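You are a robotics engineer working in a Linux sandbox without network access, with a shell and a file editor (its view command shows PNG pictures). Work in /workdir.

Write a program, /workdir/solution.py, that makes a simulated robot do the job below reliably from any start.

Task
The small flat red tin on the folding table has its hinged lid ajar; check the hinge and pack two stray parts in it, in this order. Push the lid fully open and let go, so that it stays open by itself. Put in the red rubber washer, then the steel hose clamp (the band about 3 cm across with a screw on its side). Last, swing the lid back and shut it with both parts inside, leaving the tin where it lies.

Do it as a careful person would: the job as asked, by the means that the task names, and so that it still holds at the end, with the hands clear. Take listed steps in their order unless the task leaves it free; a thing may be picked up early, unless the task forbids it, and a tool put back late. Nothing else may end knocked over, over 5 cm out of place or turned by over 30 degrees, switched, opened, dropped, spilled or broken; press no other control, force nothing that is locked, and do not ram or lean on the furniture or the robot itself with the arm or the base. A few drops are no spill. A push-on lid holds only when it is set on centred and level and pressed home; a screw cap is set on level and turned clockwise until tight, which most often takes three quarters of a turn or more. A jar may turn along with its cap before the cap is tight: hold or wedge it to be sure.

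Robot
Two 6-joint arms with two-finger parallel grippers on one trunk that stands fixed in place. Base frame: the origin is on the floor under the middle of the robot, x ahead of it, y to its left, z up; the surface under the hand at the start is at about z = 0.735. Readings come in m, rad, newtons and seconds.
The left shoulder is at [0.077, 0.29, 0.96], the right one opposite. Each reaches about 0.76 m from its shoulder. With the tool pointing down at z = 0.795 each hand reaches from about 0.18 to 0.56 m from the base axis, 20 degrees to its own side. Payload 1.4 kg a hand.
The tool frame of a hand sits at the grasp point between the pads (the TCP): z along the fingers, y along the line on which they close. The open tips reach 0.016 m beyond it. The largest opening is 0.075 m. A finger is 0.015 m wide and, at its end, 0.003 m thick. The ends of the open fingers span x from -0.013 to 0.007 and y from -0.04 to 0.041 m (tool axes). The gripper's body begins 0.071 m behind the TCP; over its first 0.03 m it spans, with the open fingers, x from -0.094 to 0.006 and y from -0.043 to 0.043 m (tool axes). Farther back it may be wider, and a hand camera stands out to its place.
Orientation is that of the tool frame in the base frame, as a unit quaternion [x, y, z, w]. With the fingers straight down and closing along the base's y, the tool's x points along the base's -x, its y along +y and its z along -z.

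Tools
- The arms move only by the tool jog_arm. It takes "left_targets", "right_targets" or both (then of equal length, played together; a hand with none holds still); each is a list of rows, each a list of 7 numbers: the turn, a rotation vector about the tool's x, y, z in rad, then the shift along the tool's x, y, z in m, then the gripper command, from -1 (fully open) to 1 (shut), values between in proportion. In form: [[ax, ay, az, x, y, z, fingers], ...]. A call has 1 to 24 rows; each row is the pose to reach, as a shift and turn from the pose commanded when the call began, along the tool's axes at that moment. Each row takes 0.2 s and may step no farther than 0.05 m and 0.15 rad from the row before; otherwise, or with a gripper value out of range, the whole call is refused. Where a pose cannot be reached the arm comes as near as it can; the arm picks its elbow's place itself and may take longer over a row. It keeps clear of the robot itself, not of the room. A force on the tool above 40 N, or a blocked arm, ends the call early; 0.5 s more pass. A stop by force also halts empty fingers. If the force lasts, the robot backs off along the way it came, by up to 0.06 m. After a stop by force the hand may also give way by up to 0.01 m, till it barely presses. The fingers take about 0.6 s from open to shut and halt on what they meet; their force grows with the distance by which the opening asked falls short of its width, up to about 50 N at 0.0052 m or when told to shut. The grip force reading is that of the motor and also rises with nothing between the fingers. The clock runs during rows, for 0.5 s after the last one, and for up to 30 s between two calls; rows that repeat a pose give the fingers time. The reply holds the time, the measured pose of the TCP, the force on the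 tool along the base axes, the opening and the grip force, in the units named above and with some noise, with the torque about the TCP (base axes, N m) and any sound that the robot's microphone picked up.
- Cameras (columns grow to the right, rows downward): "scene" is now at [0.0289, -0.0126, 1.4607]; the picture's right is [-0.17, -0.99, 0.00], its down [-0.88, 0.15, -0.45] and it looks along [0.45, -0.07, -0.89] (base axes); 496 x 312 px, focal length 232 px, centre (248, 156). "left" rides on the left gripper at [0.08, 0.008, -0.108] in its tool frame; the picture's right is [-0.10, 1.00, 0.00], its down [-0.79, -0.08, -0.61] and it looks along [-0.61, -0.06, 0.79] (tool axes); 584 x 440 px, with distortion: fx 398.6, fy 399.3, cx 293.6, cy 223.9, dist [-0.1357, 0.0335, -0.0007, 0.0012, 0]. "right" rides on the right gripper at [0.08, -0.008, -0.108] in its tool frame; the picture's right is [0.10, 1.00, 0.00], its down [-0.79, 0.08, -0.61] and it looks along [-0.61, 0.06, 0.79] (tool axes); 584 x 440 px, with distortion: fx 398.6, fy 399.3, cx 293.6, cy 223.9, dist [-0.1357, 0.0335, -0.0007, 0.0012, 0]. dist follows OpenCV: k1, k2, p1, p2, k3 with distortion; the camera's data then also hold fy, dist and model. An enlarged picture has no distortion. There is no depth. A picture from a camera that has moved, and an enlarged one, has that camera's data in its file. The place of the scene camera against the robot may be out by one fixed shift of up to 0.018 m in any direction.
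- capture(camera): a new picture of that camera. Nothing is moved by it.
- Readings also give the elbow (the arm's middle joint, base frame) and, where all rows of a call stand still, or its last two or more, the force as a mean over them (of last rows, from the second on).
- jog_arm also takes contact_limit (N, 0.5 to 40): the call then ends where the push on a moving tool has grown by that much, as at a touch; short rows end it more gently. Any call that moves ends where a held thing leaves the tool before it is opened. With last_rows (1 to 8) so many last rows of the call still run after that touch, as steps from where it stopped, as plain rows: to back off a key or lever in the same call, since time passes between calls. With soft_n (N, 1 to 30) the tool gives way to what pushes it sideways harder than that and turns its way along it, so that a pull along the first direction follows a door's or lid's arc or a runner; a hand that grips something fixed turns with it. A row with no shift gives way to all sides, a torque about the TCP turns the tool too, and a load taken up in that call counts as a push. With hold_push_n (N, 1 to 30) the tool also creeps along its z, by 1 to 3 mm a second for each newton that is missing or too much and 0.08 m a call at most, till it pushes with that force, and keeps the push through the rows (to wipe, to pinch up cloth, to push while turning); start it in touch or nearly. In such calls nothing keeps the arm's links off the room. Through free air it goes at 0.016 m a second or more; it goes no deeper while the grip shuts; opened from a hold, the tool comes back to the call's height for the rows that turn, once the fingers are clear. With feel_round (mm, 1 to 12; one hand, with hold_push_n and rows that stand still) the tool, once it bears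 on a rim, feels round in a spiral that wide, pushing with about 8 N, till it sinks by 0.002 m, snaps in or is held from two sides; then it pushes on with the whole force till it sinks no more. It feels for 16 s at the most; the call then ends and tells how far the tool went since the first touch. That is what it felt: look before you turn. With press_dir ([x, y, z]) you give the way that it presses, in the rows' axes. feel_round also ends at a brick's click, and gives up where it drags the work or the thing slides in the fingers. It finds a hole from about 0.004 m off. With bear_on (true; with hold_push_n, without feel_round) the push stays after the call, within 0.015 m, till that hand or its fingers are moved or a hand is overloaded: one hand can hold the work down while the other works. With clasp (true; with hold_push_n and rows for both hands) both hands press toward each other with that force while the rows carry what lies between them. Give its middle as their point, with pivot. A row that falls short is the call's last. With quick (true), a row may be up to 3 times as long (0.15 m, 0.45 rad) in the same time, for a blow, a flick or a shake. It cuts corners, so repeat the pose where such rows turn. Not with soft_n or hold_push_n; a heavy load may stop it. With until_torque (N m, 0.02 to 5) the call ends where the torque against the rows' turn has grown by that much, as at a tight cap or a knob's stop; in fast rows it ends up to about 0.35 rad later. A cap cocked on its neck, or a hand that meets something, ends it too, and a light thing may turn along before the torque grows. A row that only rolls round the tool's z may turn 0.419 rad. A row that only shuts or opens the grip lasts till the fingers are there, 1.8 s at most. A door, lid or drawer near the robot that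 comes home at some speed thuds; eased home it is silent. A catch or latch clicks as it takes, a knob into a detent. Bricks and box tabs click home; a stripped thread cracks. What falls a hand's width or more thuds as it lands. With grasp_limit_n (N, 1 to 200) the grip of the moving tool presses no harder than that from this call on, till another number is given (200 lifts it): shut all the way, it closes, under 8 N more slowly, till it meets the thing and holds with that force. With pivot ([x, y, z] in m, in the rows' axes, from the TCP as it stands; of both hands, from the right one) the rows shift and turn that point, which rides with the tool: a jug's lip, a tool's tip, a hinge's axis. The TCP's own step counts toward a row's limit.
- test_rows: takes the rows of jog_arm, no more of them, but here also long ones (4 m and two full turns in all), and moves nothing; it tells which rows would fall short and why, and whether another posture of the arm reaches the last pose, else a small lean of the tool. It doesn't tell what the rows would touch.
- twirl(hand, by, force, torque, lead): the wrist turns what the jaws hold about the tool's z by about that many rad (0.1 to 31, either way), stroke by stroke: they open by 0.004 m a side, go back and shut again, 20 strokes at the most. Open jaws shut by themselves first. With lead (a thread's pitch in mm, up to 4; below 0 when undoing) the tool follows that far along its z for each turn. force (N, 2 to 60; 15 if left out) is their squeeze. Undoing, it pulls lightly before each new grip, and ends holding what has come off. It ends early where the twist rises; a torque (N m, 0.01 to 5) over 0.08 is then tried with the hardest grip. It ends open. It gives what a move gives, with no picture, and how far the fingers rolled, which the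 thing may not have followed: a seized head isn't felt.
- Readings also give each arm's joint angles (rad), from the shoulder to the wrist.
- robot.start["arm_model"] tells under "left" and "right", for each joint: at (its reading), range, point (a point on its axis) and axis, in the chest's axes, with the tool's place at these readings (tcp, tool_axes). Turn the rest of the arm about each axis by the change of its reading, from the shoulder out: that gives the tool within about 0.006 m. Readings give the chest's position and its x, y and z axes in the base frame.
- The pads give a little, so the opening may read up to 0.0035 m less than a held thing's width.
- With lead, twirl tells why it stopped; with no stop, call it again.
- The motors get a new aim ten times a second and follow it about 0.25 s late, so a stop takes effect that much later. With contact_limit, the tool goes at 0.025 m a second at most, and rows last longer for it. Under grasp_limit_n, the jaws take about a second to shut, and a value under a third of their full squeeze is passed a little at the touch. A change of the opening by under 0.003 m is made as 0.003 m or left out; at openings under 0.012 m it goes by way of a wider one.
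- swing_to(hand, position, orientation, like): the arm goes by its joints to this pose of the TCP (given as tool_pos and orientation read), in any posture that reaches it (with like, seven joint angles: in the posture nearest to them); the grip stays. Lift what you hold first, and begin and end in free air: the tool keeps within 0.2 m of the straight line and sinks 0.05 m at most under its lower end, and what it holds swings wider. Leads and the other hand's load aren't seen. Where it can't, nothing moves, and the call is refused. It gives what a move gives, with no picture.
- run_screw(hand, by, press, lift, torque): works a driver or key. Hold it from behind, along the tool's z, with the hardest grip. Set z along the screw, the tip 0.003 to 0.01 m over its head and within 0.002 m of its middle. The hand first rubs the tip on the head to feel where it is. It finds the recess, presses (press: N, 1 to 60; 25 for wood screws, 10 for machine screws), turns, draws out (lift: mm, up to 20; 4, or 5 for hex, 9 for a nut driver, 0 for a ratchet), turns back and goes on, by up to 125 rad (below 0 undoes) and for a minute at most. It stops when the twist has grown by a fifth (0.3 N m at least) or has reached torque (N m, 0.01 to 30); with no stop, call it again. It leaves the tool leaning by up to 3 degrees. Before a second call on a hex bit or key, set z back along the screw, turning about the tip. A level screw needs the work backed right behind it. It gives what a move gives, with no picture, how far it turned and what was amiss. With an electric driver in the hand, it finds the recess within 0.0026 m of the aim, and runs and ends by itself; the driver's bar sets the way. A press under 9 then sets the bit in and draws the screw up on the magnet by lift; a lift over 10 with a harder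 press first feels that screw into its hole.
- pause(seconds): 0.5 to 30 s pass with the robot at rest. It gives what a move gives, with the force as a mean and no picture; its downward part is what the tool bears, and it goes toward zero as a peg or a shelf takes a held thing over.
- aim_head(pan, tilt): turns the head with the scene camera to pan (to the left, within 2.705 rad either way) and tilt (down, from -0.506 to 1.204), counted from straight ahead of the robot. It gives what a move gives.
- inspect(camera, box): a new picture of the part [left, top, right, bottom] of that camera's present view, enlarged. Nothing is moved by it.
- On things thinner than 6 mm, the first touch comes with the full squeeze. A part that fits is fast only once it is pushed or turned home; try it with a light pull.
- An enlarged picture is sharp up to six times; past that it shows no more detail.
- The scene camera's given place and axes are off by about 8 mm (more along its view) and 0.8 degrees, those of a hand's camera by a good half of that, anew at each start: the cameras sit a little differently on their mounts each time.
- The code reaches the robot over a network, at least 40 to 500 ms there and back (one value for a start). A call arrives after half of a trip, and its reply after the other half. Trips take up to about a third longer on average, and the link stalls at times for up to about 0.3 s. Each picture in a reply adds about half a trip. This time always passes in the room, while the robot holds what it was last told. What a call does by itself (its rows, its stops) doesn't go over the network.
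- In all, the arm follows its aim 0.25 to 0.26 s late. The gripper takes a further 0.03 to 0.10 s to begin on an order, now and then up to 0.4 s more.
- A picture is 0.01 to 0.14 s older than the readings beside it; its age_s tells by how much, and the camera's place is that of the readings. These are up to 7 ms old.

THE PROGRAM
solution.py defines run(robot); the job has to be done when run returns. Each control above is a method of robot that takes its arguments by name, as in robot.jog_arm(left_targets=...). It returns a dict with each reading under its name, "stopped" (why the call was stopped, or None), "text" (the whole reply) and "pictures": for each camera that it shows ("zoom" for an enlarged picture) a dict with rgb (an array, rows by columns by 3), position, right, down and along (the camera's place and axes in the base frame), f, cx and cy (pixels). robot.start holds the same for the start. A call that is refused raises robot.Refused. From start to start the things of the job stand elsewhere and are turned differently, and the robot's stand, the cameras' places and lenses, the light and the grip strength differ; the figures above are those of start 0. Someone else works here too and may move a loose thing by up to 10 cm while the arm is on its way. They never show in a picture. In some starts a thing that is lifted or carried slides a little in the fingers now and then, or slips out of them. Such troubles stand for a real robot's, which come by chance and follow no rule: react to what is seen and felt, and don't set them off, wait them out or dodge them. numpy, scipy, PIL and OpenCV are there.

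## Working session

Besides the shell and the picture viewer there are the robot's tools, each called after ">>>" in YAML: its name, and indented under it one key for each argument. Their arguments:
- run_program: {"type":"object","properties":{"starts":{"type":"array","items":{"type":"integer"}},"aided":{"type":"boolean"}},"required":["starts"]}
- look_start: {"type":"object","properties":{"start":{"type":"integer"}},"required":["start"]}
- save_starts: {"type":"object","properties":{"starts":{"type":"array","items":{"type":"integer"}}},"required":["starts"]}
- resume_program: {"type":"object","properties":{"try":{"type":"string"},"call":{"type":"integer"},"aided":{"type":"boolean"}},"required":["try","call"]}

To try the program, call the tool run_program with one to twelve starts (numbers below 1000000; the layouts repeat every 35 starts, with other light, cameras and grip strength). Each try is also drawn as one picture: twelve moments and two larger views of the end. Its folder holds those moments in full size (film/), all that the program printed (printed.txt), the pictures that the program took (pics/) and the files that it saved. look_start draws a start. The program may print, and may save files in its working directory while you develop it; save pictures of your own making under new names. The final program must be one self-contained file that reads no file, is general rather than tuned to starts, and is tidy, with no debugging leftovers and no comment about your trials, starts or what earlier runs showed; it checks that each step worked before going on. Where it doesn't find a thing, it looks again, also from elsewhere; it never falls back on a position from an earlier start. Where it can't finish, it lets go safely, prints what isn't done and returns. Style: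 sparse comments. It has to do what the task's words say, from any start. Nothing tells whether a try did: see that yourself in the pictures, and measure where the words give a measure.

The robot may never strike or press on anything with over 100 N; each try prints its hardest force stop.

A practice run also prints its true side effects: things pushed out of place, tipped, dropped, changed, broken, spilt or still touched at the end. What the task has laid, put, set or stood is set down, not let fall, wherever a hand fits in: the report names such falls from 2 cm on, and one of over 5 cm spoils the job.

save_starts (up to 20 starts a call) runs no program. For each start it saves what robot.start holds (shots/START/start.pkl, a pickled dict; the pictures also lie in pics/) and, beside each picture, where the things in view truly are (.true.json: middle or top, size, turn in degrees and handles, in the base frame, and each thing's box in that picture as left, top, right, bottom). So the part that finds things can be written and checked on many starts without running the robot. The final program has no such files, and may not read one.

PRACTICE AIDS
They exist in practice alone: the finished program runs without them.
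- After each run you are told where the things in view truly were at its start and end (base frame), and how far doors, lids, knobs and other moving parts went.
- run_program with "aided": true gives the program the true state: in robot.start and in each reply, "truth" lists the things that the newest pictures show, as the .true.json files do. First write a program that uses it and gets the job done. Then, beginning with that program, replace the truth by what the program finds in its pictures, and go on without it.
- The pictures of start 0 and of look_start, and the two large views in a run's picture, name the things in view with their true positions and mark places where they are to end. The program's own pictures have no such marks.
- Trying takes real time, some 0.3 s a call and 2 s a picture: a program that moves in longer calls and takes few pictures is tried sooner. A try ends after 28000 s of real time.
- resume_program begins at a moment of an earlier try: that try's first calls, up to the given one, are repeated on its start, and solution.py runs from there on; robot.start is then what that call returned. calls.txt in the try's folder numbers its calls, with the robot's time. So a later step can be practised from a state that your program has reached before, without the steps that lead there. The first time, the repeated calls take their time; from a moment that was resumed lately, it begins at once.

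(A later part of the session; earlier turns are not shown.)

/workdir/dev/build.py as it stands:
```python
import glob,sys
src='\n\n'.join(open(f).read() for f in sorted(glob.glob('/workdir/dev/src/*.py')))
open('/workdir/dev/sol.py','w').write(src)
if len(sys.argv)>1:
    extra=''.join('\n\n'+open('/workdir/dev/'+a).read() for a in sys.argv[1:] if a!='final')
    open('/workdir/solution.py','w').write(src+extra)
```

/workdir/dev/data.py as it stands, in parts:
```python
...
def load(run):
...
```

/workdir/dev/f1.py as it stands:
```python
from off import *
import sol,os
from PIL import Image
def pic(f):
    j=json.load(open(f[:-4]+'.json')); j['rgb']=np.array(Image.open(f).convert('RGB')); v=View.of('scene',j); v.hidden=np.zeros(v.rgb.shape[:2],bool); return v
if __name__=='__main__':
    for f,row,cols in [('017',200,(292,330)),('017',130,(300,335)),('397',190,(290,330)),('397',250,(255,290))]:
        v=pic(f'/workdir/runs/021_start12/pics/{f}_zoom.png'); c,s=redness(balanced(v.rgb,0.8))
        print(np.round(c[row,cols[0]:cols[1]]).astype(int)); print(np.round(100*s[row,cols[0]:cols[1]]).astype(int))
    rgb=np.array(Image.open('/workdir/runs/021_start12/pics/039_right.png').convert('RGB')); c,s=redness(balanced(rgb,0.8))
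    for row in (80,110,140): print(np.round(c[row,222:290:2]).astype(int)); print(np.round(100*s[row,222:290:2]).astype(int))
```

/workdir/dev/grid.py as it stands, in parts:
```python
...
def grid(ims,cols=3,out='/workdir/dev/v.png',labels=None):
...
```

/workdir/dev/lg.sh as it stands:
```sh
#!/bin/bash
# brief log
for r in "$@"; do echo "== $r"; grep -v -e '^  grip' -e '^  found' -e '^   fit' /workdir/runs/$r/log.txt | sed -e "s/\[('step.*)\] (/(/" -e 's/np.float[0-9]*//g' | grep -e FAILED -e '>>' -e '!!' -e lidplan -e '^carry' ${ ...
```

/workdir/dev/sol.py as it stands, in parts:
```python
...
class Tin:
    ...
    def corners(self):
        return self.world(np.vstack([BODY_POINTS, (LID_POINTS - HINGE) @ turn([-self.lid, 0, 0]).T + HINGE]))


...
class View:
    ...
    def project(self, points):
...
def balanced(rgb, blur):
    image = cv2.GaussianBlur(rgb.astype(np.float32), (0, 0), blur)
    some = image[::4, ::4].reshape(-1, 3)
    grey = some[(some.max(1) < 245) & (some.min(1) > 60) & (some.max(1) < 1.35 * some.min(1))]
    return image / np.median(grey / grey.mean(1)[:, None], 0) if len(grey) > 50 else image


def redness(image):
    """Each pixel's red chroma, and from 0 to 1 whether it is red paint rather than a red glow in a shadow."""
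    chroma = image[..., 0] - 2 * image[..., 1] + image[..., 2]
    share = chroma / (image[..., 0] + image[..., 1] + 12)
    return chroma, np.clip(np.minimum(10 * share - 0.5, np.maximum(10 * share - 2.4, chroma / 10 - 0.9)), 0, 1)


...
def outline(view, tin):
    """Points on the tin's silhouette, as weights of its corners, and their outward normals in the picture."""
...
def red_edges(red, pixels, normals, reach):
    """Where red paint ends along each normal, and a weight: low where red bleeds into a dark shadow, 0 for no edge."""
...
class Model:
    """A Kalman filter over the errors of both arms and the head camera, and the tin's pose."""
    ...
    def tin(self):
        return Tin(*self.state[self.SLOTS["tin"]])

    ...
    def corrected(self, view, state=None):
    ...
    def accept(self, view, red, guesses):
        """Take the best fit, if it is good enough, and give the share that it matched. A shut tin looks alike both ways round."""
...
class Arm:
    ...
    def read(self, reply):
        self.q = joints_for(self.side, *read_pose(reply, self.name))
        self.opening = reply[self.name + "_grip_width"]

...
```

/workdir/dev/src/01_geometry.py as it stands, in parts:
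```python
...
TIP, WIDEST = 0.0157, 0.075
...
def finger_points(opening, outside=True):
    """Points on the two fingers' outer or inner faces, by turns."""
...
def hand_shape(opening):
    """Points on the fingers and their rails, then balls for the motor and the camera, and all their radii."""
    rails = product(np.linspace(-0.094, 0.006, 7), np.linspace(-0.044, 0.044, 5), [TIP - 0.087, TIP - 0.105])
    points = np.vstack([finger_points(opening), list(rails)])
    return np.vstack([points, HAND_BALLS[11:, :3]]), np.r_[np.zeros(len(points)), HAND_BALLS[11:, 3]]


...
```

```bash
cd /workdir; EXTRA='settle\|press' dev/lg.sh 023_start27 023_start9 023_start10 023_start6 | cut -c1-170; dev/lg.sh 023_start2 023_start12 023_start13 023_start8 | grep -e == -e '!!' -e '>>' -e FAIL
```

```text
== 023_start27
lidplan 44->130 c2.1 P l [ 2 45] lean43@ 175 x@  75 H r [ 48 -33] lean28@ -51 x@-141
  press right 4.5 [-0.5 -2.  -1.1] (0.4150 -0.0210 yaw -31.5 lid 44.6) n [-42 177   3] t0 h [119  68   4] t0
  >> tin moved [ 2.   2.  -2.1] call 49 ['go_in', 'glide', 'follow', 'follow', 'jog']
  settle left 49 [[2.5, 0.1, 3.1], [1.5, -1.2, 1.8], [0.4, -1.9, 1.3], [1.1, -1.1, 1.0], [0.2, -1.9, 0.8]]
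  >> tin moved [ 3.   2.  -2.9] call 54 ['swing_lid', 'push_lid', 'follow', 'follow', 'jog']
carry washer c0.8 left z [-0.06 -0.16 -0.98] y [ 0.94 -0.34  0.  ] [ 0.77 -0.64  0.  ] to [-24.   2.   4.]
  settle left 77 [[-3.6, 1.3, -2.5], [-3.5, 1.3, -2.8], [-1.1, 0.3, -1.1], [-0.9, 0.2, -2.1], [-0.5, 0.7, -0.2]]
  press left 1.6 [ 0.1 -0.5 -0.1] (0.4200 -0.0170 yaw -36.9 lid 130.0) n [-60 166   3] t0 h [110  73   4] t0
carry hose clamp c2.3 left z [ 0.25 -0.43 -0.87] y [0.87 0.5  0.  ] [ 0.98 -0.17  0.  ] to [24. -8.  4.]
FAILED 104 Failed('the hose clamp is not where it was') (0.4200 -0.0170 yaw -36.9 lid 130.0) n [-27   4   7] t0 h [ 32 117   4] t0
carry hose clamp c4.3 left z [-0.   -0.64 -0.77] y [ 1. -0.  0.] [ 0.94 -0.34  0.  ] to [24. -8.  4.]
  press left 1.6 [-0.5  1.9 -0.1] (0.4190 -0.0180 yaw -37.3 lid 130.0) n [-26   4   7] t0 h [ 32 118   4] t0
  settle left 136 [[-0.9, 1.1, -3.2], [-1.4, 1.7, -4.9], [-2.7, 1.6, -3.4], [2.1, -1.9, 1.9], [0.9, -1.1, 0.9]]
lidplan 129->55 c0.1 P l [3 0] lean38@ 107 x@ -94 H r [-11 -13] lean39@-105 x@ -10
  press right 4.5 [-1.9 -0.1 -1.6] (0.4190 -0.0180 yaw -37.3 lid 130.0) n [-26   4   7] t0 h [21 -3  8] t0
  settle left 163 [[-1.1, 0.3, -0.9], [-1.8, 0.1, -3.6], [-1.0, 0.5, -0.6], [2.2, -1.0, 1.8], [3.0, 1.3, 1.9]]
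lidplan 53->0 c0.0 P r [0 0] lean10@-140 x@ -59 H -
  settle right 181 [[2.7, -0.5, 2.1], [1.4, 0.4, 1.4], [-0.7, 0.6, -2.8], [1.6, -0.6, -0.3], [-0.8, -0.5, -3.1]]
  press right 4.0 [-1.4 -0.7 -0.6] (0.4200 -0.0180 yaw -37.3 lid -0.0) n [-27   4   7] t0 h [20 -3  8] t0
== 023_start9
lidplan 44->130 c2.3 P r [-4 24] lean19@ -66 x@ 151 H l [-48 -36] lean40@-175 x@  97
  press left 4.5 [-1.5 -0.6 -2.4] (0.4580 -0.0330 yaw -19.2 lid 44.7) n [-104  114    3] t0 h [-190  109    4] t0
  settle right 49 [[-5.4, -1.5, -5.5], [-1.0, 1.2, -3.1], [-0.0, -0.1, -1.7], [-0.1, -0.1, -1.0]]
carry washer c0.8 left z [ 0.09 -0.15 -0.98] y [0.87 0.5  0.  ] [0.98 0.17 0.  ] to [-24.   2.   4.]
  settle left 74 [[-0.3, 1.5, -1.2], [-0.5, 1.0, -0.9], [0.9, -1.1, 0.9], [1.3, -1.6, 0.5], [-0.0, 0.7, -0.2]]
  press left 1.6 [-3.8  1.  -0.7] (0.4580 -0.0320 yaw -19.3 lid 130.0) n [-104  113    3] t0 h [-190  107    4] t0
  >> tin moved [ 0.  -2.   1.8] call 80 ['pack', 'carry', 'g', 'set_opening', 'jog']
  settle left 84 [[-2.0, 0.6, -0.1], [-1.2, 1.2, -2.4], [1.3, -2.0, 2.0], [0.8, -0.6, -2.8], [-1.0, -0.8, -0.7]]
carry hose clamp c1.6 right z [-0.16  0.06 -0.98] y [-0.34 -0.94  0.  ] [-1.  0.  0.] to [24. -8.  4.]
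  settle right 107 [[0.9, -2.9, -1.7], [-1.5, -2.2, -3.4], [1.4, 1.8, 1.8], [-1.5, -1.7, -6.3], [-1.0, -0.3, -3.4]]
  press right 1.6 [1.1 1.6 4.6] (0.4580 -0.0340 yaw -17.5 lid 130.0) n [-22  -3   7] t0 h [-187  115    4] t0
  settle right 117 [[2.4, 1.0, 2.4], [2.6, 2.2, 2.6], [0.5, 0.4, -1.3], [-0.1, 0.5, 0.3]]
lidplan 130->55 c0.2 P l [-18   9] lean39@  84 x@ -91 H r [-36 -17] lean41@-134 x@ 158
  settle right 134 [[2.1, 1.4, 0.7], [2.5, 0.6, 1.0], [-1.6, -1.6, -1.3], [-0.4, 0.1, 0.2]]
  press right 4.5 [-0.  -1.2 -0.7] (0.4580 -0.0340 yaw -17.5 lid 130.0) n [-23  -3   7] t0 h [ 24 -13   8] t0
lidplan 56->0 c0.0 P r [0 0] lean31@-160 x@-174 H -
  settle right 157 [[-1.9, -4.2, -2.6], [2.8, 1.4, 0.9], [0.5, 1.1, -0.3], [0.8, 0.1, -0.5]]
  !! call 162 heard: thud
  press right 4.0 [-0.3  1.1  0.3] (0.4580 -0.0340 yaw -17.5 lid -0.0) n [-23  -3   7] t0 h [ 24 -13   8] t0
== 023_start10
lidplan 45->130 c2.0 P r [ -5 377] lean28@  21 x@  48 H l [-51 -32] lean38@-156 x@ -66
  settle left 40 [[-2.5, 0.6, -1.0], [-1.5, 0.1, -1.2], [-0.8, 1.1, -2.5], [-1.2, 1.0, 0.3], [1.0, -0.3, -1.0]]
  press left 4.5 [-0.7 -0.6 -0.4] (0.3300 -0.0360 yaw -141.9 lid 44.7) n [ -40 -108    3] t0 h [-134 -109    4] t0
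  settle right 50 [[-0.4, -1.1, -0.7], [0.4, 1.3, -1.1], [-1.5, -0.3, 0.1], [0.1, -1.3, -0.4], [0.9, 0.8, 1.1]]
carry washer c0.6 right z [ 0.  0. -1.] y [-0.64 -0.77  0.  ] [-0.77 -0.64  0.  ] to [-24.   2.   4.]
  press right 1.6 [-0.7  0.2  1.6] (0.3300 -0.0370 yaw -141.9 lid 130.0) n [ -41 -109    3] t0 h [-134 -109    4] t0
carry hose clamp c1.1 left z [ 0.09 -0.15 -0.98] y [0.87 0.5  0.  ] [0.77 0.64 0.  ] to [24. -8.  4.]
FAILED 100 Failed('the hose clamp is not where it was') (0.3300 -0.0370 yaw -141.9 lid 130.0) n [-26   4   7] t0 h [-118  -60    4] t0
carry hose clamp c0.9 right z [-0.11  0.13 -0.98] y [-0.77 -0.64  0.  ] [-0.77 -0.64  0.  ] to [24. -8.  4.]
  settle right 116 [[0.9, -0.7, -1.3], [-1.0, -0.2, -2.5], [-0.8, -0.0, -3.7], [0.3, -1.2, -0.5], [-0.8, 0.6, 2.7]]
  press right 1.6 [-2.2 -0.9  1.4] (0.3300 -0.0370 yaw -141.9 lid 130.0) n [-26   4   7] t0 h [-118  -60    4] t0
lidplan 130->55 c0.3 P r [-18   0] lean39@  78 x@ -29 H l [-28 -16] lean34@-110 x@ -10
  press left 4.5 [-0.5  1.  -0.9] (0.3300 -0.0370 yaw -141.9 lid 130.0) n [-26   4   7] t0 h [23 -3  8] t0
  settle right 147 [[-2.0, -2.9, -2.4], [-2.6, 0.0, -0.8], [1.6, 0.1, 0.4], [-0.3, 0.9, -1.3], [2.2, -0.2, 1.0]]
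lidplan 55->0 c0.0 P r [0 0] lean11@  58 x@ -33 H -
  !! call 167 heard: thud
  press right 4.0 [-1.7 -0.7 -0.7] (0.3300 -0.0380 yaw -142.3 lid -0.0) n [-27   4   7] t0 h [23 -3  8] t0
== 023_start6
lidplan 45->130 c3.0 P r [ -3 119] lean34@ -63 x@-164 H l [-58 -28] lean36@ 151 x@  57
  settle left 41 [[1.4, 2.2, -1.5], [0.3, -1.3, -2.0], [-1.6, -1.3, -1.1], [0.8, 0.3, -2.2], [0.3, -0.3, -0.7]]
  press left 4.5 [ 0.3  0.3 -0.9] (0.4030 -0.1050 yaw 8.6 lid 44.7) n [-92 117   3] t0 h [-67 162   4] t0
carry washer c0.8 right z [-0.06  0.16 -0.98] y [-0.94 -0.34  0.  ] [-0.98 -0.17  0.  ] to [-24.  -8.   4.]
  settle right 76 [[0.2, -1.4, -3.0], [-2.3, -1.4, -2.3], [1.1, 1.6, -1.1], [-0.5, -0.4, 0.9]]
  press right 1.6 [-1.1  0.1  1.5] (0.4040 -0.1040 yaw 9.2 lid 130.0) n [-91 117   3] t0 h [-66 162   4] t0
carry hose clamp c1.4 right z [ 0.06  0.16 -0.98] y [-0.94  0.34  0.  ] [-0.98 -0.17  0.  ] to [24.  2.  4.]
  settle right 104 [[0.6, -1.3, -1.5], [-0.3, 0.5, -2.2], [0.8, -0.8, -2.0], [-1.9, -2.0, -0.7], [1.9, 1.1, 0.8]]
  press right 1.6 [-0.3  1.5  2.3] (0.4040 -0.1040 yaw 9.2 lid 130.0) n [-24  -8   7] t0 h [-66 162   4] t0
  settle right 114 [[2.2, 1.3, 2.8], [-1.2, -0.6, -1.4], [-1.6, -1.0, -1.4], [-0.3, -0.2, -1.3], [1.9, 1.3, 1.9]]
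lidplan 130->55 c1.9 P l [-37   0] lean42@ 126 x@-136 H r [ -4 -35] lean14@ -60 x@ 180
  press right 4.5 [ 0.9 -0.4 -0.2] (0.4040 -0.1040 yaw 9.2 lid 130.0) n [-24  -8   7] t0 h [25 -3  8] t0
  settle left 138 [[-1.7, -1.1, -0.2], [0.1, -1.4, 1.3], [-1.2, 1.0, -1.8], [1.2, 0.1, 0.3], [-0.4, 0.7, -0.0]]
lidplan 53->0 c0.0 P l [0 0] lean39@ 130 x@  50 H -
  !! call 159 heard: thud
  press left 4.0 [-1.1  0.2 -1.6] (0.4030 -0.1040 yaw 9.2 lid -0.0) n [-23  -7   7] t0 h [25 -2  8] t0
== 023_start2
  !! call 194 heard: thud
== 023_start12
  !! call 198 heard: thud
== 023_start13
  !! call 160 heard: thud
== 023_start8
  !! call 160 heard: thud
```

View /workdir/runs/023_start27/film.png

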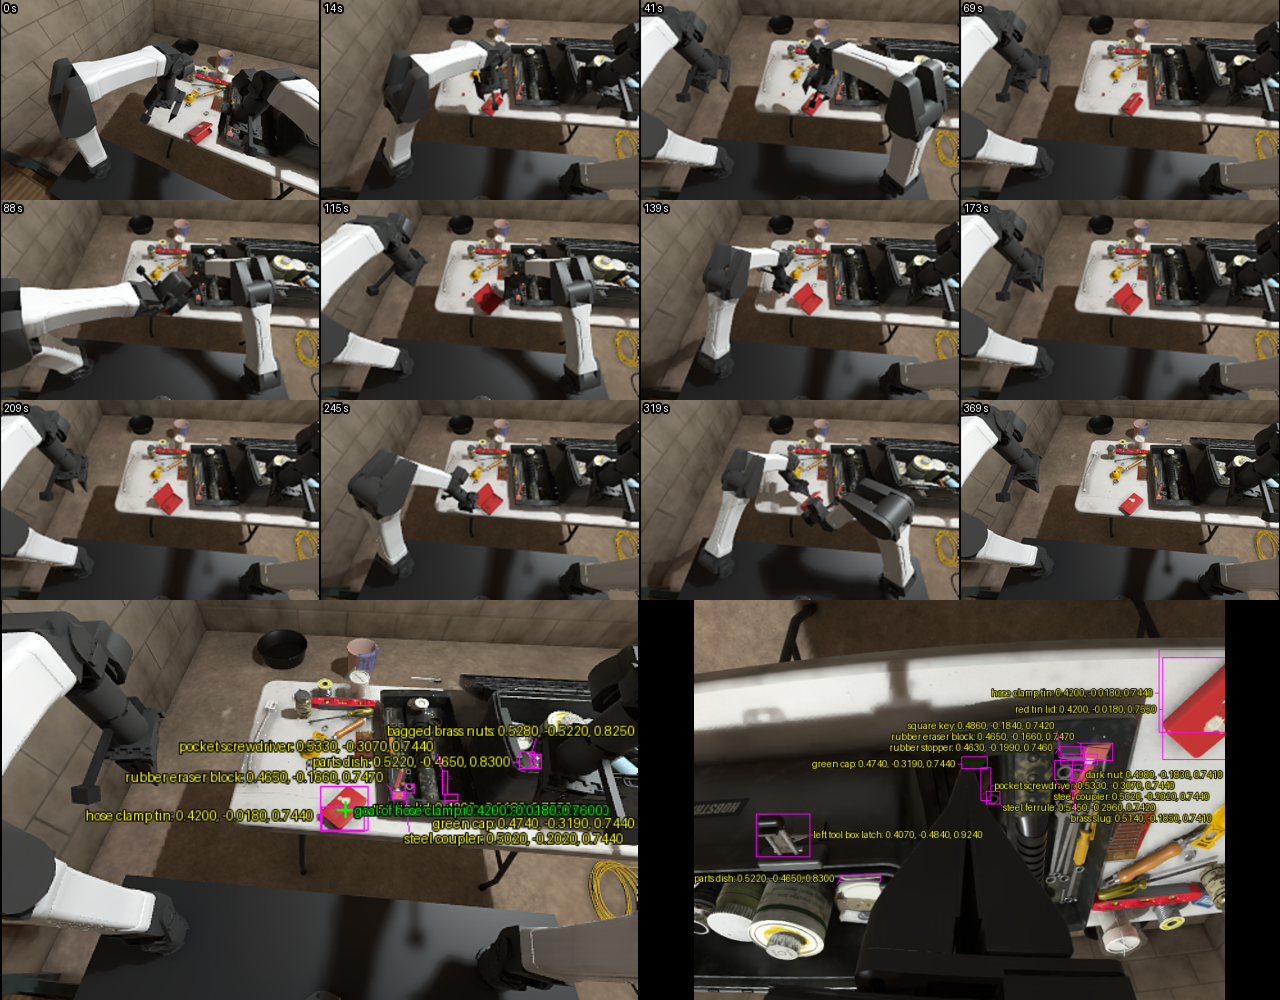

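```bash
cd /workdir/dev; cat > h1.py <<'E'
import pickle,sys,numpy as np
np.set_printoptions(precision=1,suppress=True,linewidth=200)
for r in sys.argv[1:]:
    M=pickle.load(open(f'/workdir/runs/{r}/moves.pkl','rb'))
    for name in ('left','right'):
        out=[]
        for j in range(6):
            a={1:[],-1:[]}
            for m in M:
                if m['name']!=name or m['pressing']: continue
                P=np.vstack([m['q0'],m['path']])[:,j]
                if len(P)<4: continue
                d=np.diff(P)[-3:]
                if (np.abs(d)>0.002).all() and abs(np.sign(d).sum())==3:
                    s=int(np.sign(d[-1])); a[s].append((m['path'][-1,j]-m['q'][j])*1e3)
            out.append('%5.1f±%3.1f/%5.1f±%3.1f'%(np.median(a[1]),np.std(a[1]),np.median(a[-1]),np.std(a[-1])) if a[1] and a[-1] else ' '*19)
        print(r[-7:].ljust(8),name[0],' |'.join(out))
E
python h1.py 022_start48 023_start{6,27,2,12,13,8,9,10}
```

```text
start48  l   1.2±1.0/  1.0±5.9 |  0.6±4.8/  3.2±8.3 | -2.6±9.1/ -5.1±7.3 |  2.9±7.6/  4.1±7.9 |  6.9±4.2/ -8.7±8.5 |  1.0±5.1/ -2.3±7.4
start48  r  -0.3±4.2/ -1.0±2.4 |  1.2±10.8/  2.2±4.0 |  1.4±9.7/ -1.5±6.3 |  2.9±7.1/ -1.7±7.2 | -1.2±4.4/  1.7±3.7 |  3.7±3.5/ -0.6±4.9
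_start6  l   3.7±1.6/ -2.3±3.5 |  1.5±7.4/ -1.4±8.1 | -3.5±6.4/  2.1±5.5 | -1.6±6.1/ -0.6±6.5 |  6.6±2.6/ -6.0±4.5 |  2.6±5.3/ -2.9±4.4
_start6  r   2.7±0.9/ -0.8±3.3 |  0.5±5.3/  0.8±6.0 | -0.2±5.2/ -1.2±7.0 |  0.5±5.7/  1.6±4.4 |  4.6±3.9/ -0.0±1.8 |  6.5±4.7/ -1.2±4.4
start27  l   1.1±2.0/  1.8±6.7 | -0.6±5.3/ -0.3±7.1 | -2.3±9.3/  2.7±9.8 | -5.8±7.2/  3.4±7.3 |  7.4±7.7/ -3.4±5.5 |  4.3±7.9/  0.3±8.3
start27  r   0.3±4.7/ -0.4±3.5 | -1.8±7.2/  2.7±8.1 | -5.4±9.4/ -2.5±9.5 | -0.2±3.7/  7.5±6.9 |  6.3±6.1/ -2.7±6.8 |  3.8±2.9/ -3.2±4.3
_start2  l   2.0±1.5/  3.9±9.4 |  6.8±7.5/ -3.2±12.1 | -6.4±11.1/ -2.8±16.2 | -1.7±11.6/  5.8±9.7 | 10.8±4.4/  1.6±7.8 |  5.3±3.9/  2.1±10.1
_start2  r   0.7±3.0/  0.6±4.6 | -1.9±8.8/ -1.2±5.6 | -1.4±12.1/ -3.0±6.5 |  0.1±4.0/ -0.1±9.9 |  8.2±4.7/ -5.8±2.1 |  0.7±7.2/  0.8±3.1
start12  l   3.2±0.7/  0.1±3.5 |  4.6±9.7/  2.0±6.6 | -5.4±10.7/-10.6±12.4 |  1.6±8.7/  6.0±7.0 |  7.5±5.1/ -1.8±5.2 |  0.4±3.9/ -0.7±4.6
start12  r  -1.0±4.9/  2.0±3.8 | -3.1±9.1/  2.1±7.3 | -1.3±8.1/  1.4±6.8 | -0.4±2.5/  2.9±6.6 |  5.2±4.6/ -2.1±6.4 |  4.0±4.9/  0.2±5.2
start13  l  -0.5±3.1/  2.7±5.5 | -2.4±6.9/ -0.9±6.6 | -1.8±5.9/ -2.0±12.8 |  0.9±7.6/  3.3±6.8 |  6.2±3.1/ -6.1±11.5 |  5.6±6.7/  1.1±3.9
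start13  r   1.3±3.7/  0.1±4.2 |  3.8±2.4/ -1.2±6.5 |  0.8±7.5/ -7.6±7.5 |  0.8±5.1/ -0.1±4.6 |  3.7±3.2/  1.9±7.6 |  4.5±2.8/ -3.6±5.4
_start8  l   2.6±2.7/  0.6±4.7 | -1.9±10.9/  0.3±9.9 | -3.7±10.9/ -0.7±10.0 |  0.2±6.6/ -1.4±7.9 |  7.6±2.9/ -5.8±7.2 |  6.1±5.5/  1.8±4.8
_start8  r   2.7±2.4/ -1.5±5.8 | -1.3±10.1/  2.6±5.6 | -1.0±8.9/ -3.0±6.7 |  4.1±4.5/  0.6±5.7 |  5.4±2.5/  1.0±4.4 | -0.2±3.1/  2.3±5.7
_start9  l   1.0±1.9/  0.4±4.6 |  0.9±5.8/  1.2±5.3 | -3.1±7.8/-10.8±10.6 | -2.1±5.6/  4.4±7.0 |  6.3±4.0/  2.5±6.7 |  0.8±3.4/ -1.2±3.9
_start9  r   1.2±2.1/ -0.6±6.1 |  3.9±7.4/  0.5±5.3 | -2.7±10.1/ -5.9±13.3 |  2.7±8.1/  0.9±6.0 |  4.8±4.0/ -2.3±5.8 |  3.2±5.2/ -0.8±4.6
start10  l  -0.3±1.5/ -4.1±5.0 |  3.8±8.4/ -2.5±11.2 | -1.5±11.1/ -4.9±10.3 |  1.3±8.0/  2.3±7.1 |  0.0±2.1/ -6.4±4.4 | -2.0±4.2/ -2.3±4.8
start10  r   0.4±1.3/  1.2±3.7 |  3.2±6.1/ -0.9±5.5 | -2.9±10.4/ -1.2±8.2 | -1.8±7.1/  2.1±7.9 |  5.5±3.1/ -5.9±4.8 |  1.0±3.3/  0.8±4.5
```

```bash
cd /workdir; ls runs/023_start9/pics | tr '\n' ' ' | cut -c1-3000; echo; sed -n 72,86p runs/023_start9/calls.txt | cut -c1-200;  sed -n 100,114p runs/023_start9/calls.txt | cut -c1-200; cat dev/grid.py
```

```text
000_left.json 000_left.png 000_right.json 000_right.png 000_scene.json 000_scene.png 005_scene.json 005_scene.png 006_zoom.json 006_zoom.png 007_zoom.json 007_zoom.png 009_left.json 009_left.png 012_left.json 012_left.png 014_left.json 014_left.png 017_left.json 017_left.png 019_left.json 019_left.png 022_zoom.json 022_zoom.png 024_right.json 024_right.png 027_right.json 027_right.png 029_right.json 029_right.png 032_right.json 032_right.png 034_right.json 034_right.png 037_zoom.json 037_zoom.png 038_zoom.json 038_zoom.png 039_zoom.json 039_zoom.png 040_zoom.json 040_zoom.png 041_zoom.json 041_zoom.png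 042_zoom.json 042_zoom.png 043_zoom.json 043_zoom.png 049_left.json 049_left.png 059_right.json 059_right.png 077_zoom.json 077_zoom.png 078_zoom.json 078_zoom.png 079_zoom.json 079_zoom.png 080_zoom.json 080_zoom.png 081_zoom.json 081_zoom.png 082_zoom.json 082_zoom.png 087_left.json 087_left.png 088_zoom.json 088_zoom.png 089_left.json 089_left.png 101_left.json 101_left.png 113_zoom.json 113_zoom.png 114_zoom.json 114_zoom.png 115_zoom.json 115_zoom.png 116_zoom.json 116_zoom.png 117_zoom.json 117_zoom.png 118_zoom.json 118_zoom.png 124_right.json 124_right.png 125_zoom.json 125_zoom.png 126_right.json 126_right.png 127_zoom.json 127_zoom.png 139_right.json 139_right.png 149_zoom.json 149_zoom.png 150_zoom.json 150_zoom.png 151_zoom.json 151_zoom.png 152_zoom.json 152_zoom.png 153_zoom.json 153_zoom.png 154_zoom.json 154_zoom.png 158_right.json 158_right.png 168_left.json 168_left.png 181_zoom.json 181_zoom.png 184_right.json 184_right.png 197_zoom.json 197_zoom.png 

72 129.0 s inspect
73 129.1 s capture
74 130.6 s jog_arm
75 131.3 s jog_arm
76 132.1 s jog_arm
77 132.9 s jog_arm
78 133.6 s jog_arm
79 135.6 s jog_arm
80 138.3 s jog_arm
81 143.8 s jog_arm
82 144.8 s jog_arm
83 144.9 s capture
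84 146.3 s jog_arm
85 147.0 s jog_arm
86 147.9 s jog_arm
100 171.4 s jog_arm
101 174.4 s jog_arm
102 175.4 s jog_arm
103 175.4 s capture
104 175.6 s inspect
105 175.8 s capture
106 175.9 s inspect
107 177.2 s jog_arm
108 178.0 s jog_arm
109 178.7 s jog_arm
110 179.5 s jog_arm
111 180.3 s jog_arm
112 182.1 s jog_arm
113 184.9 s jog_arm
114 190.5 s jog_arm
import sys,numpy as np,cv2
from PIL import Image
def grid(ims,cols=3,out='/workdir/dev/v.png',labels=None):
    h=max(i.shape[0] for i in ims); w=max(i.shape[1] for i in ims)
    rows=(len(ims)+cols-1)//cols
    G=np.zeros((rows*h,cols*w,3),np.uint8)
    for k,i in enumerate(ims):
        i=np.ascontiguousarray(i[...,:3]).copy()
        if labels: cv2.putText(i,str(labels[k]),(5,18),0,0.55,(0,255,255),2)
        G[k//cols*h:k//cols*h+i.shape[0],k%cols*w:k%cols*w+i.shape[1]]=i
    Image.fromarray(G).save(out)
if __name__=='__main__':
    f=sys.argv[1:]
    grid([np.array(Image.open(x).convert('RGB')) for x in f],3,labels=[x.split('/')[-1] for x in f])
```

```bash
cd /workdir/dev; cat > h2.py <<'E'
import pickle,sys,numpy as np
np.set_printoptions(precision=0,suppress=True,linewidth=200)
r,name=sys.argv[1:3]
M=pickle.load(open(f'/workdir/runs/{r}/moves.pkl','rb'))
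from sol import *
f=lambda a:' '.join('%5.0f'%x for x in a)
for m in M:
    if m['name']!=name or not int(sys.argv[3])<=m['call']<=int(sys.argv[4]): continue
    P=np.vstack([m['q0'],m['path']])
    print(m['call'],'P' if m['pressing'] else ' ',m['who'][-3:][0][:7].ljust(7),len(P)-1,'\tgoal',f((P[-1]-P[0])*1e3),'| moved',f((m['q']-m['q0'])*1e3),'| c-q',f((m['c']-m['q'])*1e3),'| F',np.round(m['F']))
E
python h2.py 023_start9 right 95 165; python h2.py 023_start9 left 60 95
```

```text
101   carry   36 	goal  1204  1103  -828  -135  -183 -1740 | moved  1208  1096  -821  -139  -177 -1744 | c-q    -1    11    -0    -1    -4     0 | F [-1. -2.  2.]
102   pack    2 	goal     3    22    45   -63    -6    11 | moved     3    10    80   -88    -5     9 | c-q     3    11    -7     5    -4     4 | F [0. 1. 1.]
107   carry   3 	goal    18    32    28   -63    -2    21 | moved    14    25    48   -74    -2    16 | c-q     3    11    -7     5    -4     4 | F [0. 1. 2.]
108   settle  1 	goal     4     7   -20    11     0     5 | moved     6     7    -7     4     2     7 | c-q     2    10    -7     5    -4     2 | F [-4. -7.  1.]
109   settle  1 	goal    -1    -1   -13     6    -2    -2 | moved    -3    13   -48    30    -4    -2 | c-q    -2    -6     7    -5    -2    -4 | F [-0. -1.  1.]
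110   settle  1 	goal     1   -14    35   -23     2    -0 | moved     3    -3    39   -29     2     4 | c-q     2   -11     3     0     4    -4 | F [-1. -3. -1.]
111   settle  1 	goal    -1   -11    -4     5    -0    -4 | moved     1    -6     0    -1     2    -0 | c-q    -3   -11    -7     5     0    -4 | F [-0. -2. -1.]
112 P carry   6 	goal     3    24    19   -32    -4     1 | moved     2     0    24   -40    -3     1 | c-q     4    35     2     3    -5     1 | F [2. 2. 5.]
115   step    33 	goal  -517  -104    83   -86    25   713 | moved  -520  -122   112  -101    21   705 | c-q    -1    11    -7     5     4     4 | F [-6. -3.  0.]
117   carry   2 	goal    -1    45    -5   -34     3     4 | moved    -1    48   -21   -27     7     8 | c-q    -3     8     7    -5    -0     0 | F [-7. -3.  1.]
118   settle  1 	goal    -0    -3    16    -7    -4    -4 | moved     1    -1     0    -3    -3     1 | c-q    -3   -11     7    -5    -4    -4 | F [-1.  0.  1.]
119   settle  1 	goal    -1    -2    15    -4    -1    -5 | moved    -2    -1    19   -12    -3    -1 | c-q    -2   -11     4     3    -2    -4 | F [ 4.  3. -1.]
120   settle  1 	goal     1    -1    -3     8     2    -4 | moved     2     2   -10    14     1    -6 | c-q     2   -11    -1    -1     4    -2 | F [-4. -2. -1.]
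121   pack    2 	goal    -1     5    11   -19     1     2 | moved    -1     9     7   -22     2    -1 | c-q    -2     8     7    -2     2     4 | F [0. 0. 1.]
123   carry   5 	goal   -18  -105   -42   149    -2   -18 | moved   -21  -101   -26   139    -5   -19 | c-q    -0   -11    -7     5    -0    -4 | F [ 0.  1. -2.]
124   check_t 23 	goal  -685  -967   591   354   169  1019 | moved  -672  -969   584   357   172  1027 | c-q    -3    -9     7    -5     2    -4 | F [ 4. -0.  2.]
132   hold_ti 18 	goal   701   330   800 -1746    24  1122 | moved   693   326   798 -1733    29  1128 | c-q     3    11     7    -5    -1    -2 | F [1. 0. 2.]
134   hold_ti 6 	goal     5   269  -160  -116    -6    -8 | moved     6   272  -167  -116    -6    -2 | c-q     3     8     0    -5    -4    -4 | F [-2. -2.  2.]
135   settle  1 	goal    -0    -3     7     0    -1    -6 | moved    -2    -1     1    -0    -1    -5 | c-q     3   -11     7    -2    -4    -4 | F [ 2.  2. -3.]
136   settle  1 	goal     2    -2     6     1     0    -1 | moved     1    -2    11     2     0    -2 | c-q     3   -10     2     1    -3    -3 | F [ 2.  1. -0.]
137   settle  1 	goal     1     1    -5    -1    -0     1 | moved     1    -0    -3    -2    -1     2 | c-q     3    -6    -7    -3    -3     3 | F [-1. -1. -2.]
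138   swing_l 2 	goal    -0    20    -2   -17     1    -1 | moved    -2    18    -4   -20     1    -6 | c-q     3    11    -5    -2     4     0 | F [-3. -2.  2.]
139 P hold_ti 11 	goal     2    45    17    54    13    -7 | moved     0    22     5   -21     2    -3 | c-q     5    34    19    79    15    -8 | F [-2. -1.  6.]
150   swing_l 3 	goal     0   -38     1    37     0     0 | moved    -1   -37    10    36    -2    -4 | c-q     3   -11    -2     5     4    -0 | F [ 0. -0. -2.]
151   swing_l 5 	goal     9  -267   146   112     8    10 | moved    10  -267   148   108    10     7 | c-q     3   -11     6     5     2     4 | F [ 4.  4. -3.]
152   check_t 19 	goal  -711  -322  -800  1749   -32 -1128 | moved  -709  -323  -798  1755   -33 -1125 | c-q    -3    11    -7    -1    -3    -4 | F [-4.  2. -2.]
155   push_li 19 	goal   859   522   -30  -838   307   814 | moved   862   522   -36  -838   308   813 | c-q     1    11     7    -5     3     4 | F [2. 1. 3.]
157   push_li 6 	goal   -47   163   -37  -134   -20   -41 | moved   -50   157   -18  -142   -18   -47 | c-q     0    11    -7     3    -4     1 | F [-4. -2.  1.]
158   settle  1 	goal     3     5   -19     8    -2     5 | moved     2    10   -29     7    -4     1 | c-q     3     6     3     5    -2     4 | F [-3. -4. -0.]
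159   settle  1 	goal     2    -5    10     1     2     4 | moved     3    -1     5     3     3     7 | c-q     2   -11     7     3     3     1 | F [ 3.  2. -0.]
160   settle  1 	goal    -1    -4     6    -2    -1    -3 | moved    -2    -2     5    -5     1    -0 | c-q    -2   -11     7    -2    -1    -4 | F [ 4.  3. -1.]
162 P step    30 	goal   -51    -3   235  -244   -24   -51 | moved   -47    -6   236  -247   -20   -45 | c-q    -6    14     6    -2    -8   -10 | F [1. 1. 2.]
163 P push_li 9 	goal    -3    26    13    36   -11    -8 | moved    -4     3    -3     4   -13   -11 | c-q    -2    33    23    37    -2    -1 | F [-1.  1.  7.]
164   swing_l 3 	goal     1   -37   -11    49     9     5 | moved    -0   -42    -5    37     4     4 | c-q     3    -5    -7     5     4     4 | F [-2. -0. -2.]
165   push_li 6 	goal    42  -187    63   135    19    39 | moved    41  -186    53   141    20    40 | c-q     3   -11     7    -1     3     4 | F [ 3.  2. -2.]
61   check_t 26 	goal -1264  -596  -256  1280  -489   774 | moved -1271  -603  -254  1280  -492   772 | c-q     3    -4     5     5    -1     4 | F [ 2. -0.  1.]
69   carry   19 	goal   683   558   138  -774   -86  -496 | moved   687   556   141  -784   -84  -494 | c-q    -1    11     4     5    -4    -4 | F [ 1. -0.  2.]
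70   pack    2 	goal     1    51     7   -50    -1     3 | moved     2    48    10   -54    -4     2 | c-q     2    11     4    -0    -1     4 | F [-2. -0.  2.]
74   carry   3 	goal     7    69     7   -72     4     9 | moved     4    68    14   -79     3    11 | c-q     3    11     0     2     4     2 | F [-3.  3.  1.]
75   settle  1 	goal     4     0    -7     7     1    -2 | moved     3     1    -3     4     2    -4 | c-q     3    10    -7     5     3    -2 | F [-4.  3.  1.]
76   settle  1 	goal     1    -1    -4     2    -1     2 | moved     0     1   -11     8    -6    -0 | c-q     3     6     0    -0     1     4 | F [-5.  2.  1.]
77   settle  1 	goal     1    -1     7    -5     5     2 | moved     1    -0     2    -6     2     3 | c-q     2    -3     7    -4     4     3 | F [ 2.  0. -1.]
78   settle  1 	goal    -1    -1     5     1     2    -1 | moved    -1    -1     5     2     6    -1 | c-q    -1   -11     7     1     1    -3 | F [ 4. -1. -1.]
79 P carry   7 	goal     4    46     2   -38    -4     3 | moved     7    38     3   -32    -1     6 | c-q    -0    19     6    -6    -6     0 | F [0. 0. 5.]
82   step    26 	goal   188   335  -798   469   -25  -161 | moved   191   336  -802   475   -28  -160 | c-q    -3    10    -3    -1    -1    -4 | F [-10.   8.   0.]
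84   carry   2 	goal     2    34    10   -48     3     4 | moved     5    30    19   -49     7    10 | c-q     0    11    -2    -4     0    -2 | F [ 0. -0.  2.]
85   settle  1 	goal    -3     4    -9     1    -4    -6 | moved    -4     9    -8     4    -7    -8 | c-q    -2     6    -7    -1    -1    -2 | F [ 0. -1.  0.]
86   settle  1 	goal     1    -5    -1    -3     3     2 | moved     4    -1   -16     5     7     2 | c-q     1   -11     7    -5     0     4 | F [-7.  6.  1.]
87   settle  1 	goal    -2    -4    15    -7    -4    -0 | moved    -3     1    18   -19    -4     3 | c-q    -3   -11     4     5    -4    -0 | F [ 2. -2. -1.]
88   settle  1 	goal     0    -5    -3    12     0    -3 | moved     3    -2    -4    13    -0    -5 | c-q    -2   -11    -6     4    -3    -3 | F [-2.  2. -2.]
89   pack    3 	goal    -2    12    11   -25     0     2 | moved    -3     5    19   -32    -2     5 | c-q    -2    11    -1     2     2     1 | F [-3.  2.  1.]
91   carry   5 	goal   -14  -120   -11   133    -2   -14 | moved   -15  -118     1   126    -1   -16 | c-q    -2   -11    -7     5    -4    -2 | F [ 2. -2. -2.]
92   check_t 23 	goal  -872  -958   599   424   114   649 | moved  -871  -968   604   418   105   649 | c-q    -3    -2     2     1     4     4 | F [ 5. -1.  2.]
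```

```bash
cd /workdir; for r in runs/023_*; do echo $r; tail -4 $r/log.txt | grep -e fit -e check | cut -c1-150; grep -h 'found hose' $r/log.txt | head -1 | cut -c1-150;  grep -h 'fit' $r/log.txt | sed -e 's/ *fit \(.\)[a-z]* \[\([0-9.]*\).*/\1\2/' | awk '{v=substr($0,2)+0; if (v<0.8) printf "%s ", $0} END {print ""}'; done
```

```text
runs/023_start10
   fit scene [0.99, 0.99] (0.3371 -0.0364 yaw -142.0 lid 0.0)
check t=315 call 172 (0.3371 -0.0364 yaw -142.0 lid 0.0) TRUE (0.3300 -0.0380 yaw -142.3 lid -0.0) n [-27   4   7] t0 h [23 -3  8] t0
  found hose clamp  [(0.65, 0.65, (-134, -112))] rival [(0.55, 0.55, (-37, -110)), (0.54, 0.54, (-37, -110))]
r0.0 s0.0 s r0.0 
runs/023_start12
   fit scene [0.97, 0.97] (0.4246 -0.1396 yaw -5.1 lid 0.4)
check t=374 call 203 (0.4246 -0.1396 yaw -5.1 lid 0.4) TRUE (0.4260 -0.1340 yaw -4.6 lid -0.0) n [-26  -6   7] t0 h [26  3  8] t0
  found hose clamp  [(0.65, 0.65, (-92, 248))] rival [(0.53, 0.53, (-2, 86)), (0.52, 0.52, (-3, 86))]
r0.71 r0.67 l0.0 l0.0 l0.75 r0.62 r0.56 r0.0 s0.0 s r0.62 r0.62 r0.75 
runs/023_start13
   fit scene [0.75, 0.75] (0.3610 -0.0297 yaw 14.4 lid 0.0)
   fit scene [0.98, 0.97, 0.97, 0.98, 0.98, 0.99] (0.3618 -0.0303 yaw 14.4 lid 0.0)
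   fit scene [0.74, 0.74] (0.3613 -0.0300 yaw 14.4 lid 0.0)
check t=354 call 169 (0.3613 -0.0300 yaw 14.4 lid 0.0) TRUE (0.3690 -0.0340 yaw 14.5 lid -0.0) n [23 -2  7] t0 h [-25  -2   8] t0
  found hose clamp  [(0.63, 0.63, (63, 224))] rival [(0.56, 0.56, (-11, 199)), (0.49, 0.49, (261, 30))]
l0.0 l0.0 r0.72 s0.75 s0.74 
runs/023_start2
   fit scene [0.96, 0.96] (0.4293 -0.1297 yaw -5.2 lid 0.2)
check t=357 call 200 (0.4293 -0.1297 yaw -5.2 lid 0.2) TRUE (0.4260 -0.1340 yaw -5.1 lid -0.0) n [-22  -9   7] t0 h [22  3  8] t0
  found hose clamp  [(0.74, 0.74, (41, 167))] rival [(0.54, 0.54, (227, 164)), (0.52, 0.52, (-66, 87))]
r0.73 r0.71 l0.0 r0.64 r0.0 r0.61 r0.0 r0.34 
runs/023_start27
   fit scene [1.0, 1.0] (0.4135 -0.0127 yaw -37.0 lid 0.4)
check t=369 call 192 (0.4135 -0.0127 yaw -37.0 lid 0.4) TRUE (0.4200 -0.0180 yaw -37.3 lid -0.0) n [-27   4   7] t0 h [20 -3  8] t0
  found hose clamp  [(0.69, 0.69, (123, 67))] rival [(0.56, 0.56, (-44, 175)), (0.55, 0.55, (-44, 175))]
l0.0 
runs/023_start6
   fit scene [0.99, 0.99] (0.3983 -0.1065 yaw 8.9 lid 0.5)
check t=334 call 165 (0.3983 -0.1065 yaw 8.9 lid 0.5) TRUE (0.4030 -0.1040 yaw 9.2 lid -0.0) n [-23  -7   7] t0 h [25 -2  8] t0
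  found hose clamp  [(0.65, 0.65, (-64, 166))] rival [(0.56, 0.56, (-93, 119)), (0.55, 0.55, (-93, 119))]
r0.0 s0.0 s r0.0 s0.0 s 
runs/023_start8
   fit scene [0.97, 0.97] (0.4448 -0.0619 yaw 5.3 lid 0.0)
check t=352 call 165 (0.4448 -0.0619 yaw 5.3 lid 0.0) TRUE (0.4480 -0.0590 yaw 5.7 lid -0.0) n [-26   2   7] t0 h [23  4  8] t0
  found hose clamp  [(0.75, 0.75, (23, 176))] rival [(0.54, 0.54, (-112, 291)), (0.51, 0.51, (229, 99))]
l0.0 l0.74 
runs/023_start9
   fit scene [1.0, 1.0] (0.4558 -0.0335 yaw -17.3 lid 0.0)
check t=301 call 167 (0.4558 -0.0335 yaw -17.3 lid 0.0) TRUE (0.4580 -0.0340 yaw -17.5 lid -0.0) n [-23  -3   7] t0 h [ 24 -13   8] t0
  found hose clamp  [(0.58, 0.58, (-193, 111))] rival [(0.56, 0.56, (-108, 113)), (0.56, 0.56, (-107, 113))]
r0.0 s0.78 r0.6 
```

```bash
cd /workdir/dev; cat f2.py | head -40; ls ../runs/023_start13/pics | grep png | tail -5
```

```text
from f1 import *
import re
_f=Model.fit; MS=[]
def g(s,*a):
    r=_f(s,*a); MS.append(round(float(r[0]),2)); return r
Model.fit=g
st,_,_=layout(0)
for run,fs in [('021_start12',['006','009','012','016','017','036','037','185','188','191','192','389','393','396','397']),('021_start4',None),('020_start13',None)]:
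    fs=fs or [f[-12:-9] for f in sorted(glob.glob(f'/workdir/runs/{run}/pics/*zoom.png'))][:2]
    for f in fs:
        m=Model(st); MS.clear(); v=pic(f'/workdir/runs/{run}/pics/{f}_zoom.png'); m.search_tin(v,np.array([0,25,45,65,90,110,130])*DEG); t=m.tin
        print(run,f,round(v.lens[0,0]),MS,np.round([t.x,t.y,t.yaw/DEG,t.lid/DEG],2))
187_right.png
198_zoom.png
200_scene.png
201_zoom.png
202_zoom.png
```

```bash
cd /workdir/dev; cat > h3.py <<'E'
import pickle,sys,numpy as np,cv2
from sol import *
from grid import grid
def load(run):
    return pickle.load(open(f'/workdir/runs/{run}/fits.pkl','rb'))
def model_of(F):
    m=Model.__new__(Model); m.state=F[1].copy(); m.spread=F[2].astype(float); m.spread=(m.spread+m.spread.T)/2+np.eye(46)*1e-11; m.mounts=F[3]; return m
def draw(F):
    v=View(**F[0]); m=model_of(F); red=redness(balanced(v.rgb,0.8))
    G=[(Tin(**g),sh) for g,sh in F[4]]
    s=m.accept(v,red,G)
    seen=m.corrected(v); w,n=outline(seen,m.tin); px=seen.project(w@m.tin.corners())
    found,good=red_edges(red,px,n,3)
    im=cv2.resize(v.rgb,None,fx=2,fy=2,interpolation=cv2.INTER_CUBIC)
    for p,f,g in zip(px,found,good):
        cv2.circle(im,tuple(np.int32(p*2+.5)),1,(0,255,255),-1)
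        if g>0: cv2.circle(im,tuple(np.int32(f*2+.5)),1,(0,255,0) if g==1 else (0,0,255),-1)
    return im,s
if __name__=='__main__':
    ims=[];L=[]
    for a in sys.argv[1:]:
        run,k=a.split(':'); im,s=draw(load(run)[int(k)]); ims.append(im); L.append('%s %.2f'%(a,s))
    grid(ims,2,labels=L)
E
python h3.py 023_start13:-1 023_start13:-2
```

```text
(no output)
```

View /workdir/dev/v.png

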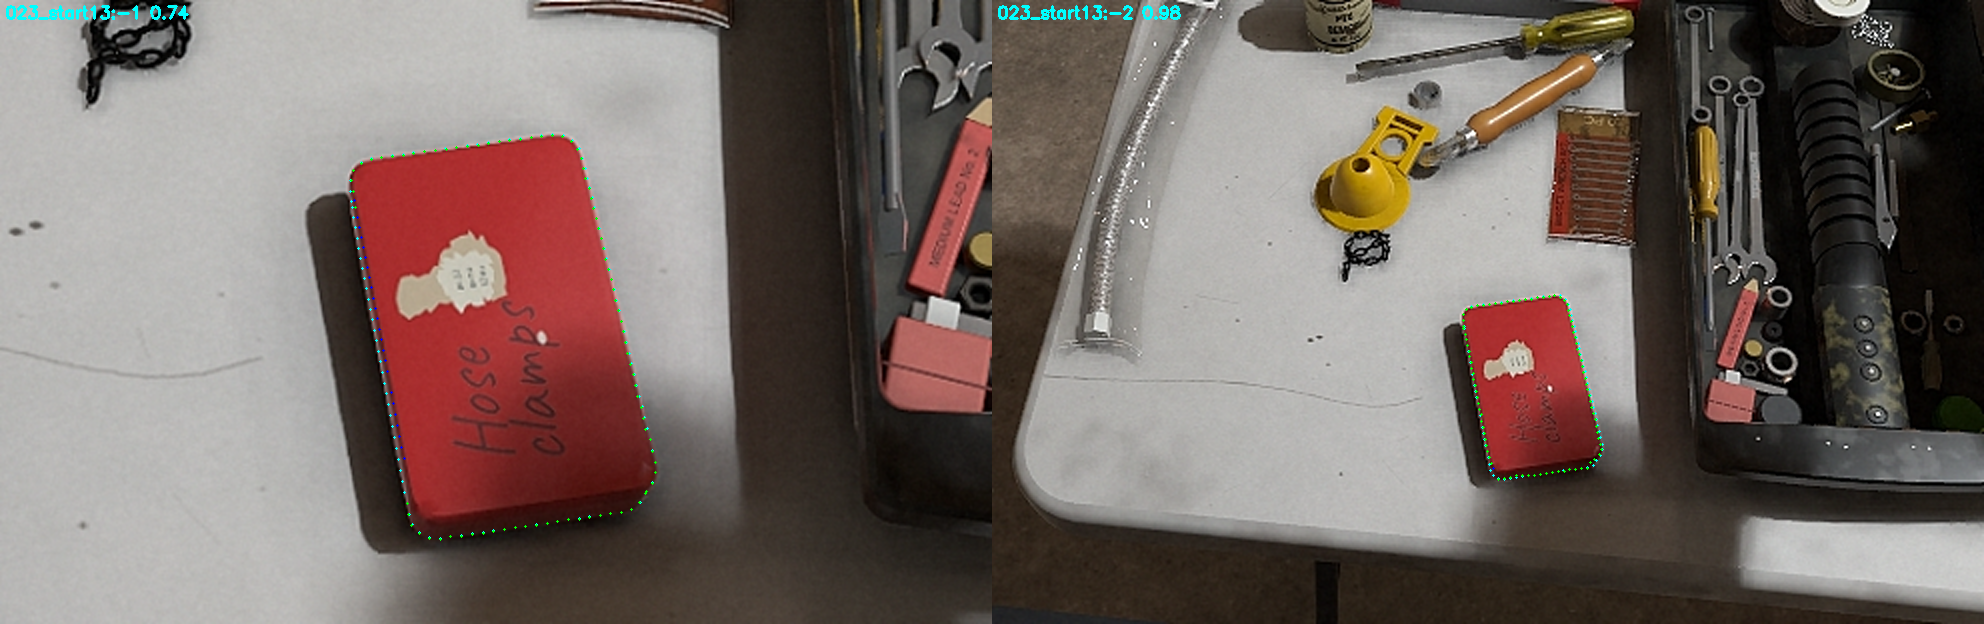

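```bash
cd /workdir/dev; python - <<'E'
import re
p='src/01_geometry.py'; s=open(p).read()
old='''    """Points on the fingers and their rails, then balls for the motor and the camera, and all their radii."""
    rails = product(np.linspace(-0.094, 0.006, 7), np.linspace(-0.044, 0.044, 5), [TIP - 0.087, TIP - 0.105])
    points = np.vstack([finger_points(opening), list(rails)])
'''
new='''    """Points on and between the fingers and on their rails, then balls for the motor and the camera, and all their radii."""
    rails = product(np.linspace(-0.094, 0.006, 7), np.linspace(-0.044, 0.044, 5), [TIP - 0.087, TIP - 0.105])
    fingers = [finger_points(opening) * [1, share, 1] for share in ([1, 0.6, 0.2] if opening else [1])]
    points = np.vstack([*fingers, list(rails)])
'''
assert old in s; open(p,'w').write(s.replace(old,new))
E
python build.py hook.py; cat t9.py | head -30; time OMP_NUM_THREADS=1 python t9.py 9 27
```

```text
from off import *
for s in map(int,sys.argv[1:]):
    st,m,T=layout(s); ps=parts_of(T)
    if not ps: print(s,'no parts'); continue
    m.state[45]=130*DEG; tin=m.tin; o='%2d'%s
    for part in ps:
        x,y,_=tin.local(part.place)
        if abs(x)<0.09 and 0.036<y<0.108: o+=' | covered'; continue
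        t=time.time(); P=CarryPlan(m,Prior(tin),part,[x for x in ps if x is not part])
        spots=[(tin.world(np.array([x, y, TIN_FLOOR])), 10 * abs(abs(x) - 0.024)) for x, y in product([-0.034, -0.024, -0.01, 0.01, 0.024, 0.034], [-0.008, 0.002])]
        c,n,R,b,spot=P.best(spots,0); w,q=P.way(n,(P.grasping(part.place,R),R),b); p=links(SIDES[n],q)[0]
        o+=' | c%.1f %s lean %.0f way %.1f n%d lift %.0f'%(c,n[0],np.degrees(np.arccos(-R[2,2])),w,len(q),(p[:,2].max()-TABLE-0.016)*1e3); part.place=spot
    print(o,flush=True)
 9 | c0.9 r lean 20 way 0.6 n22 lift 35 | c1.2 r lean 10 way 0.7 n31 lift 35
27 | c0.9 l lean 10 way 0.8 n37 lift 35 | c2.5 l lean 30 way 1.1 n20 lift 70
real	0m14.928s
user	0m13.376s
sys	0m1.210s
```

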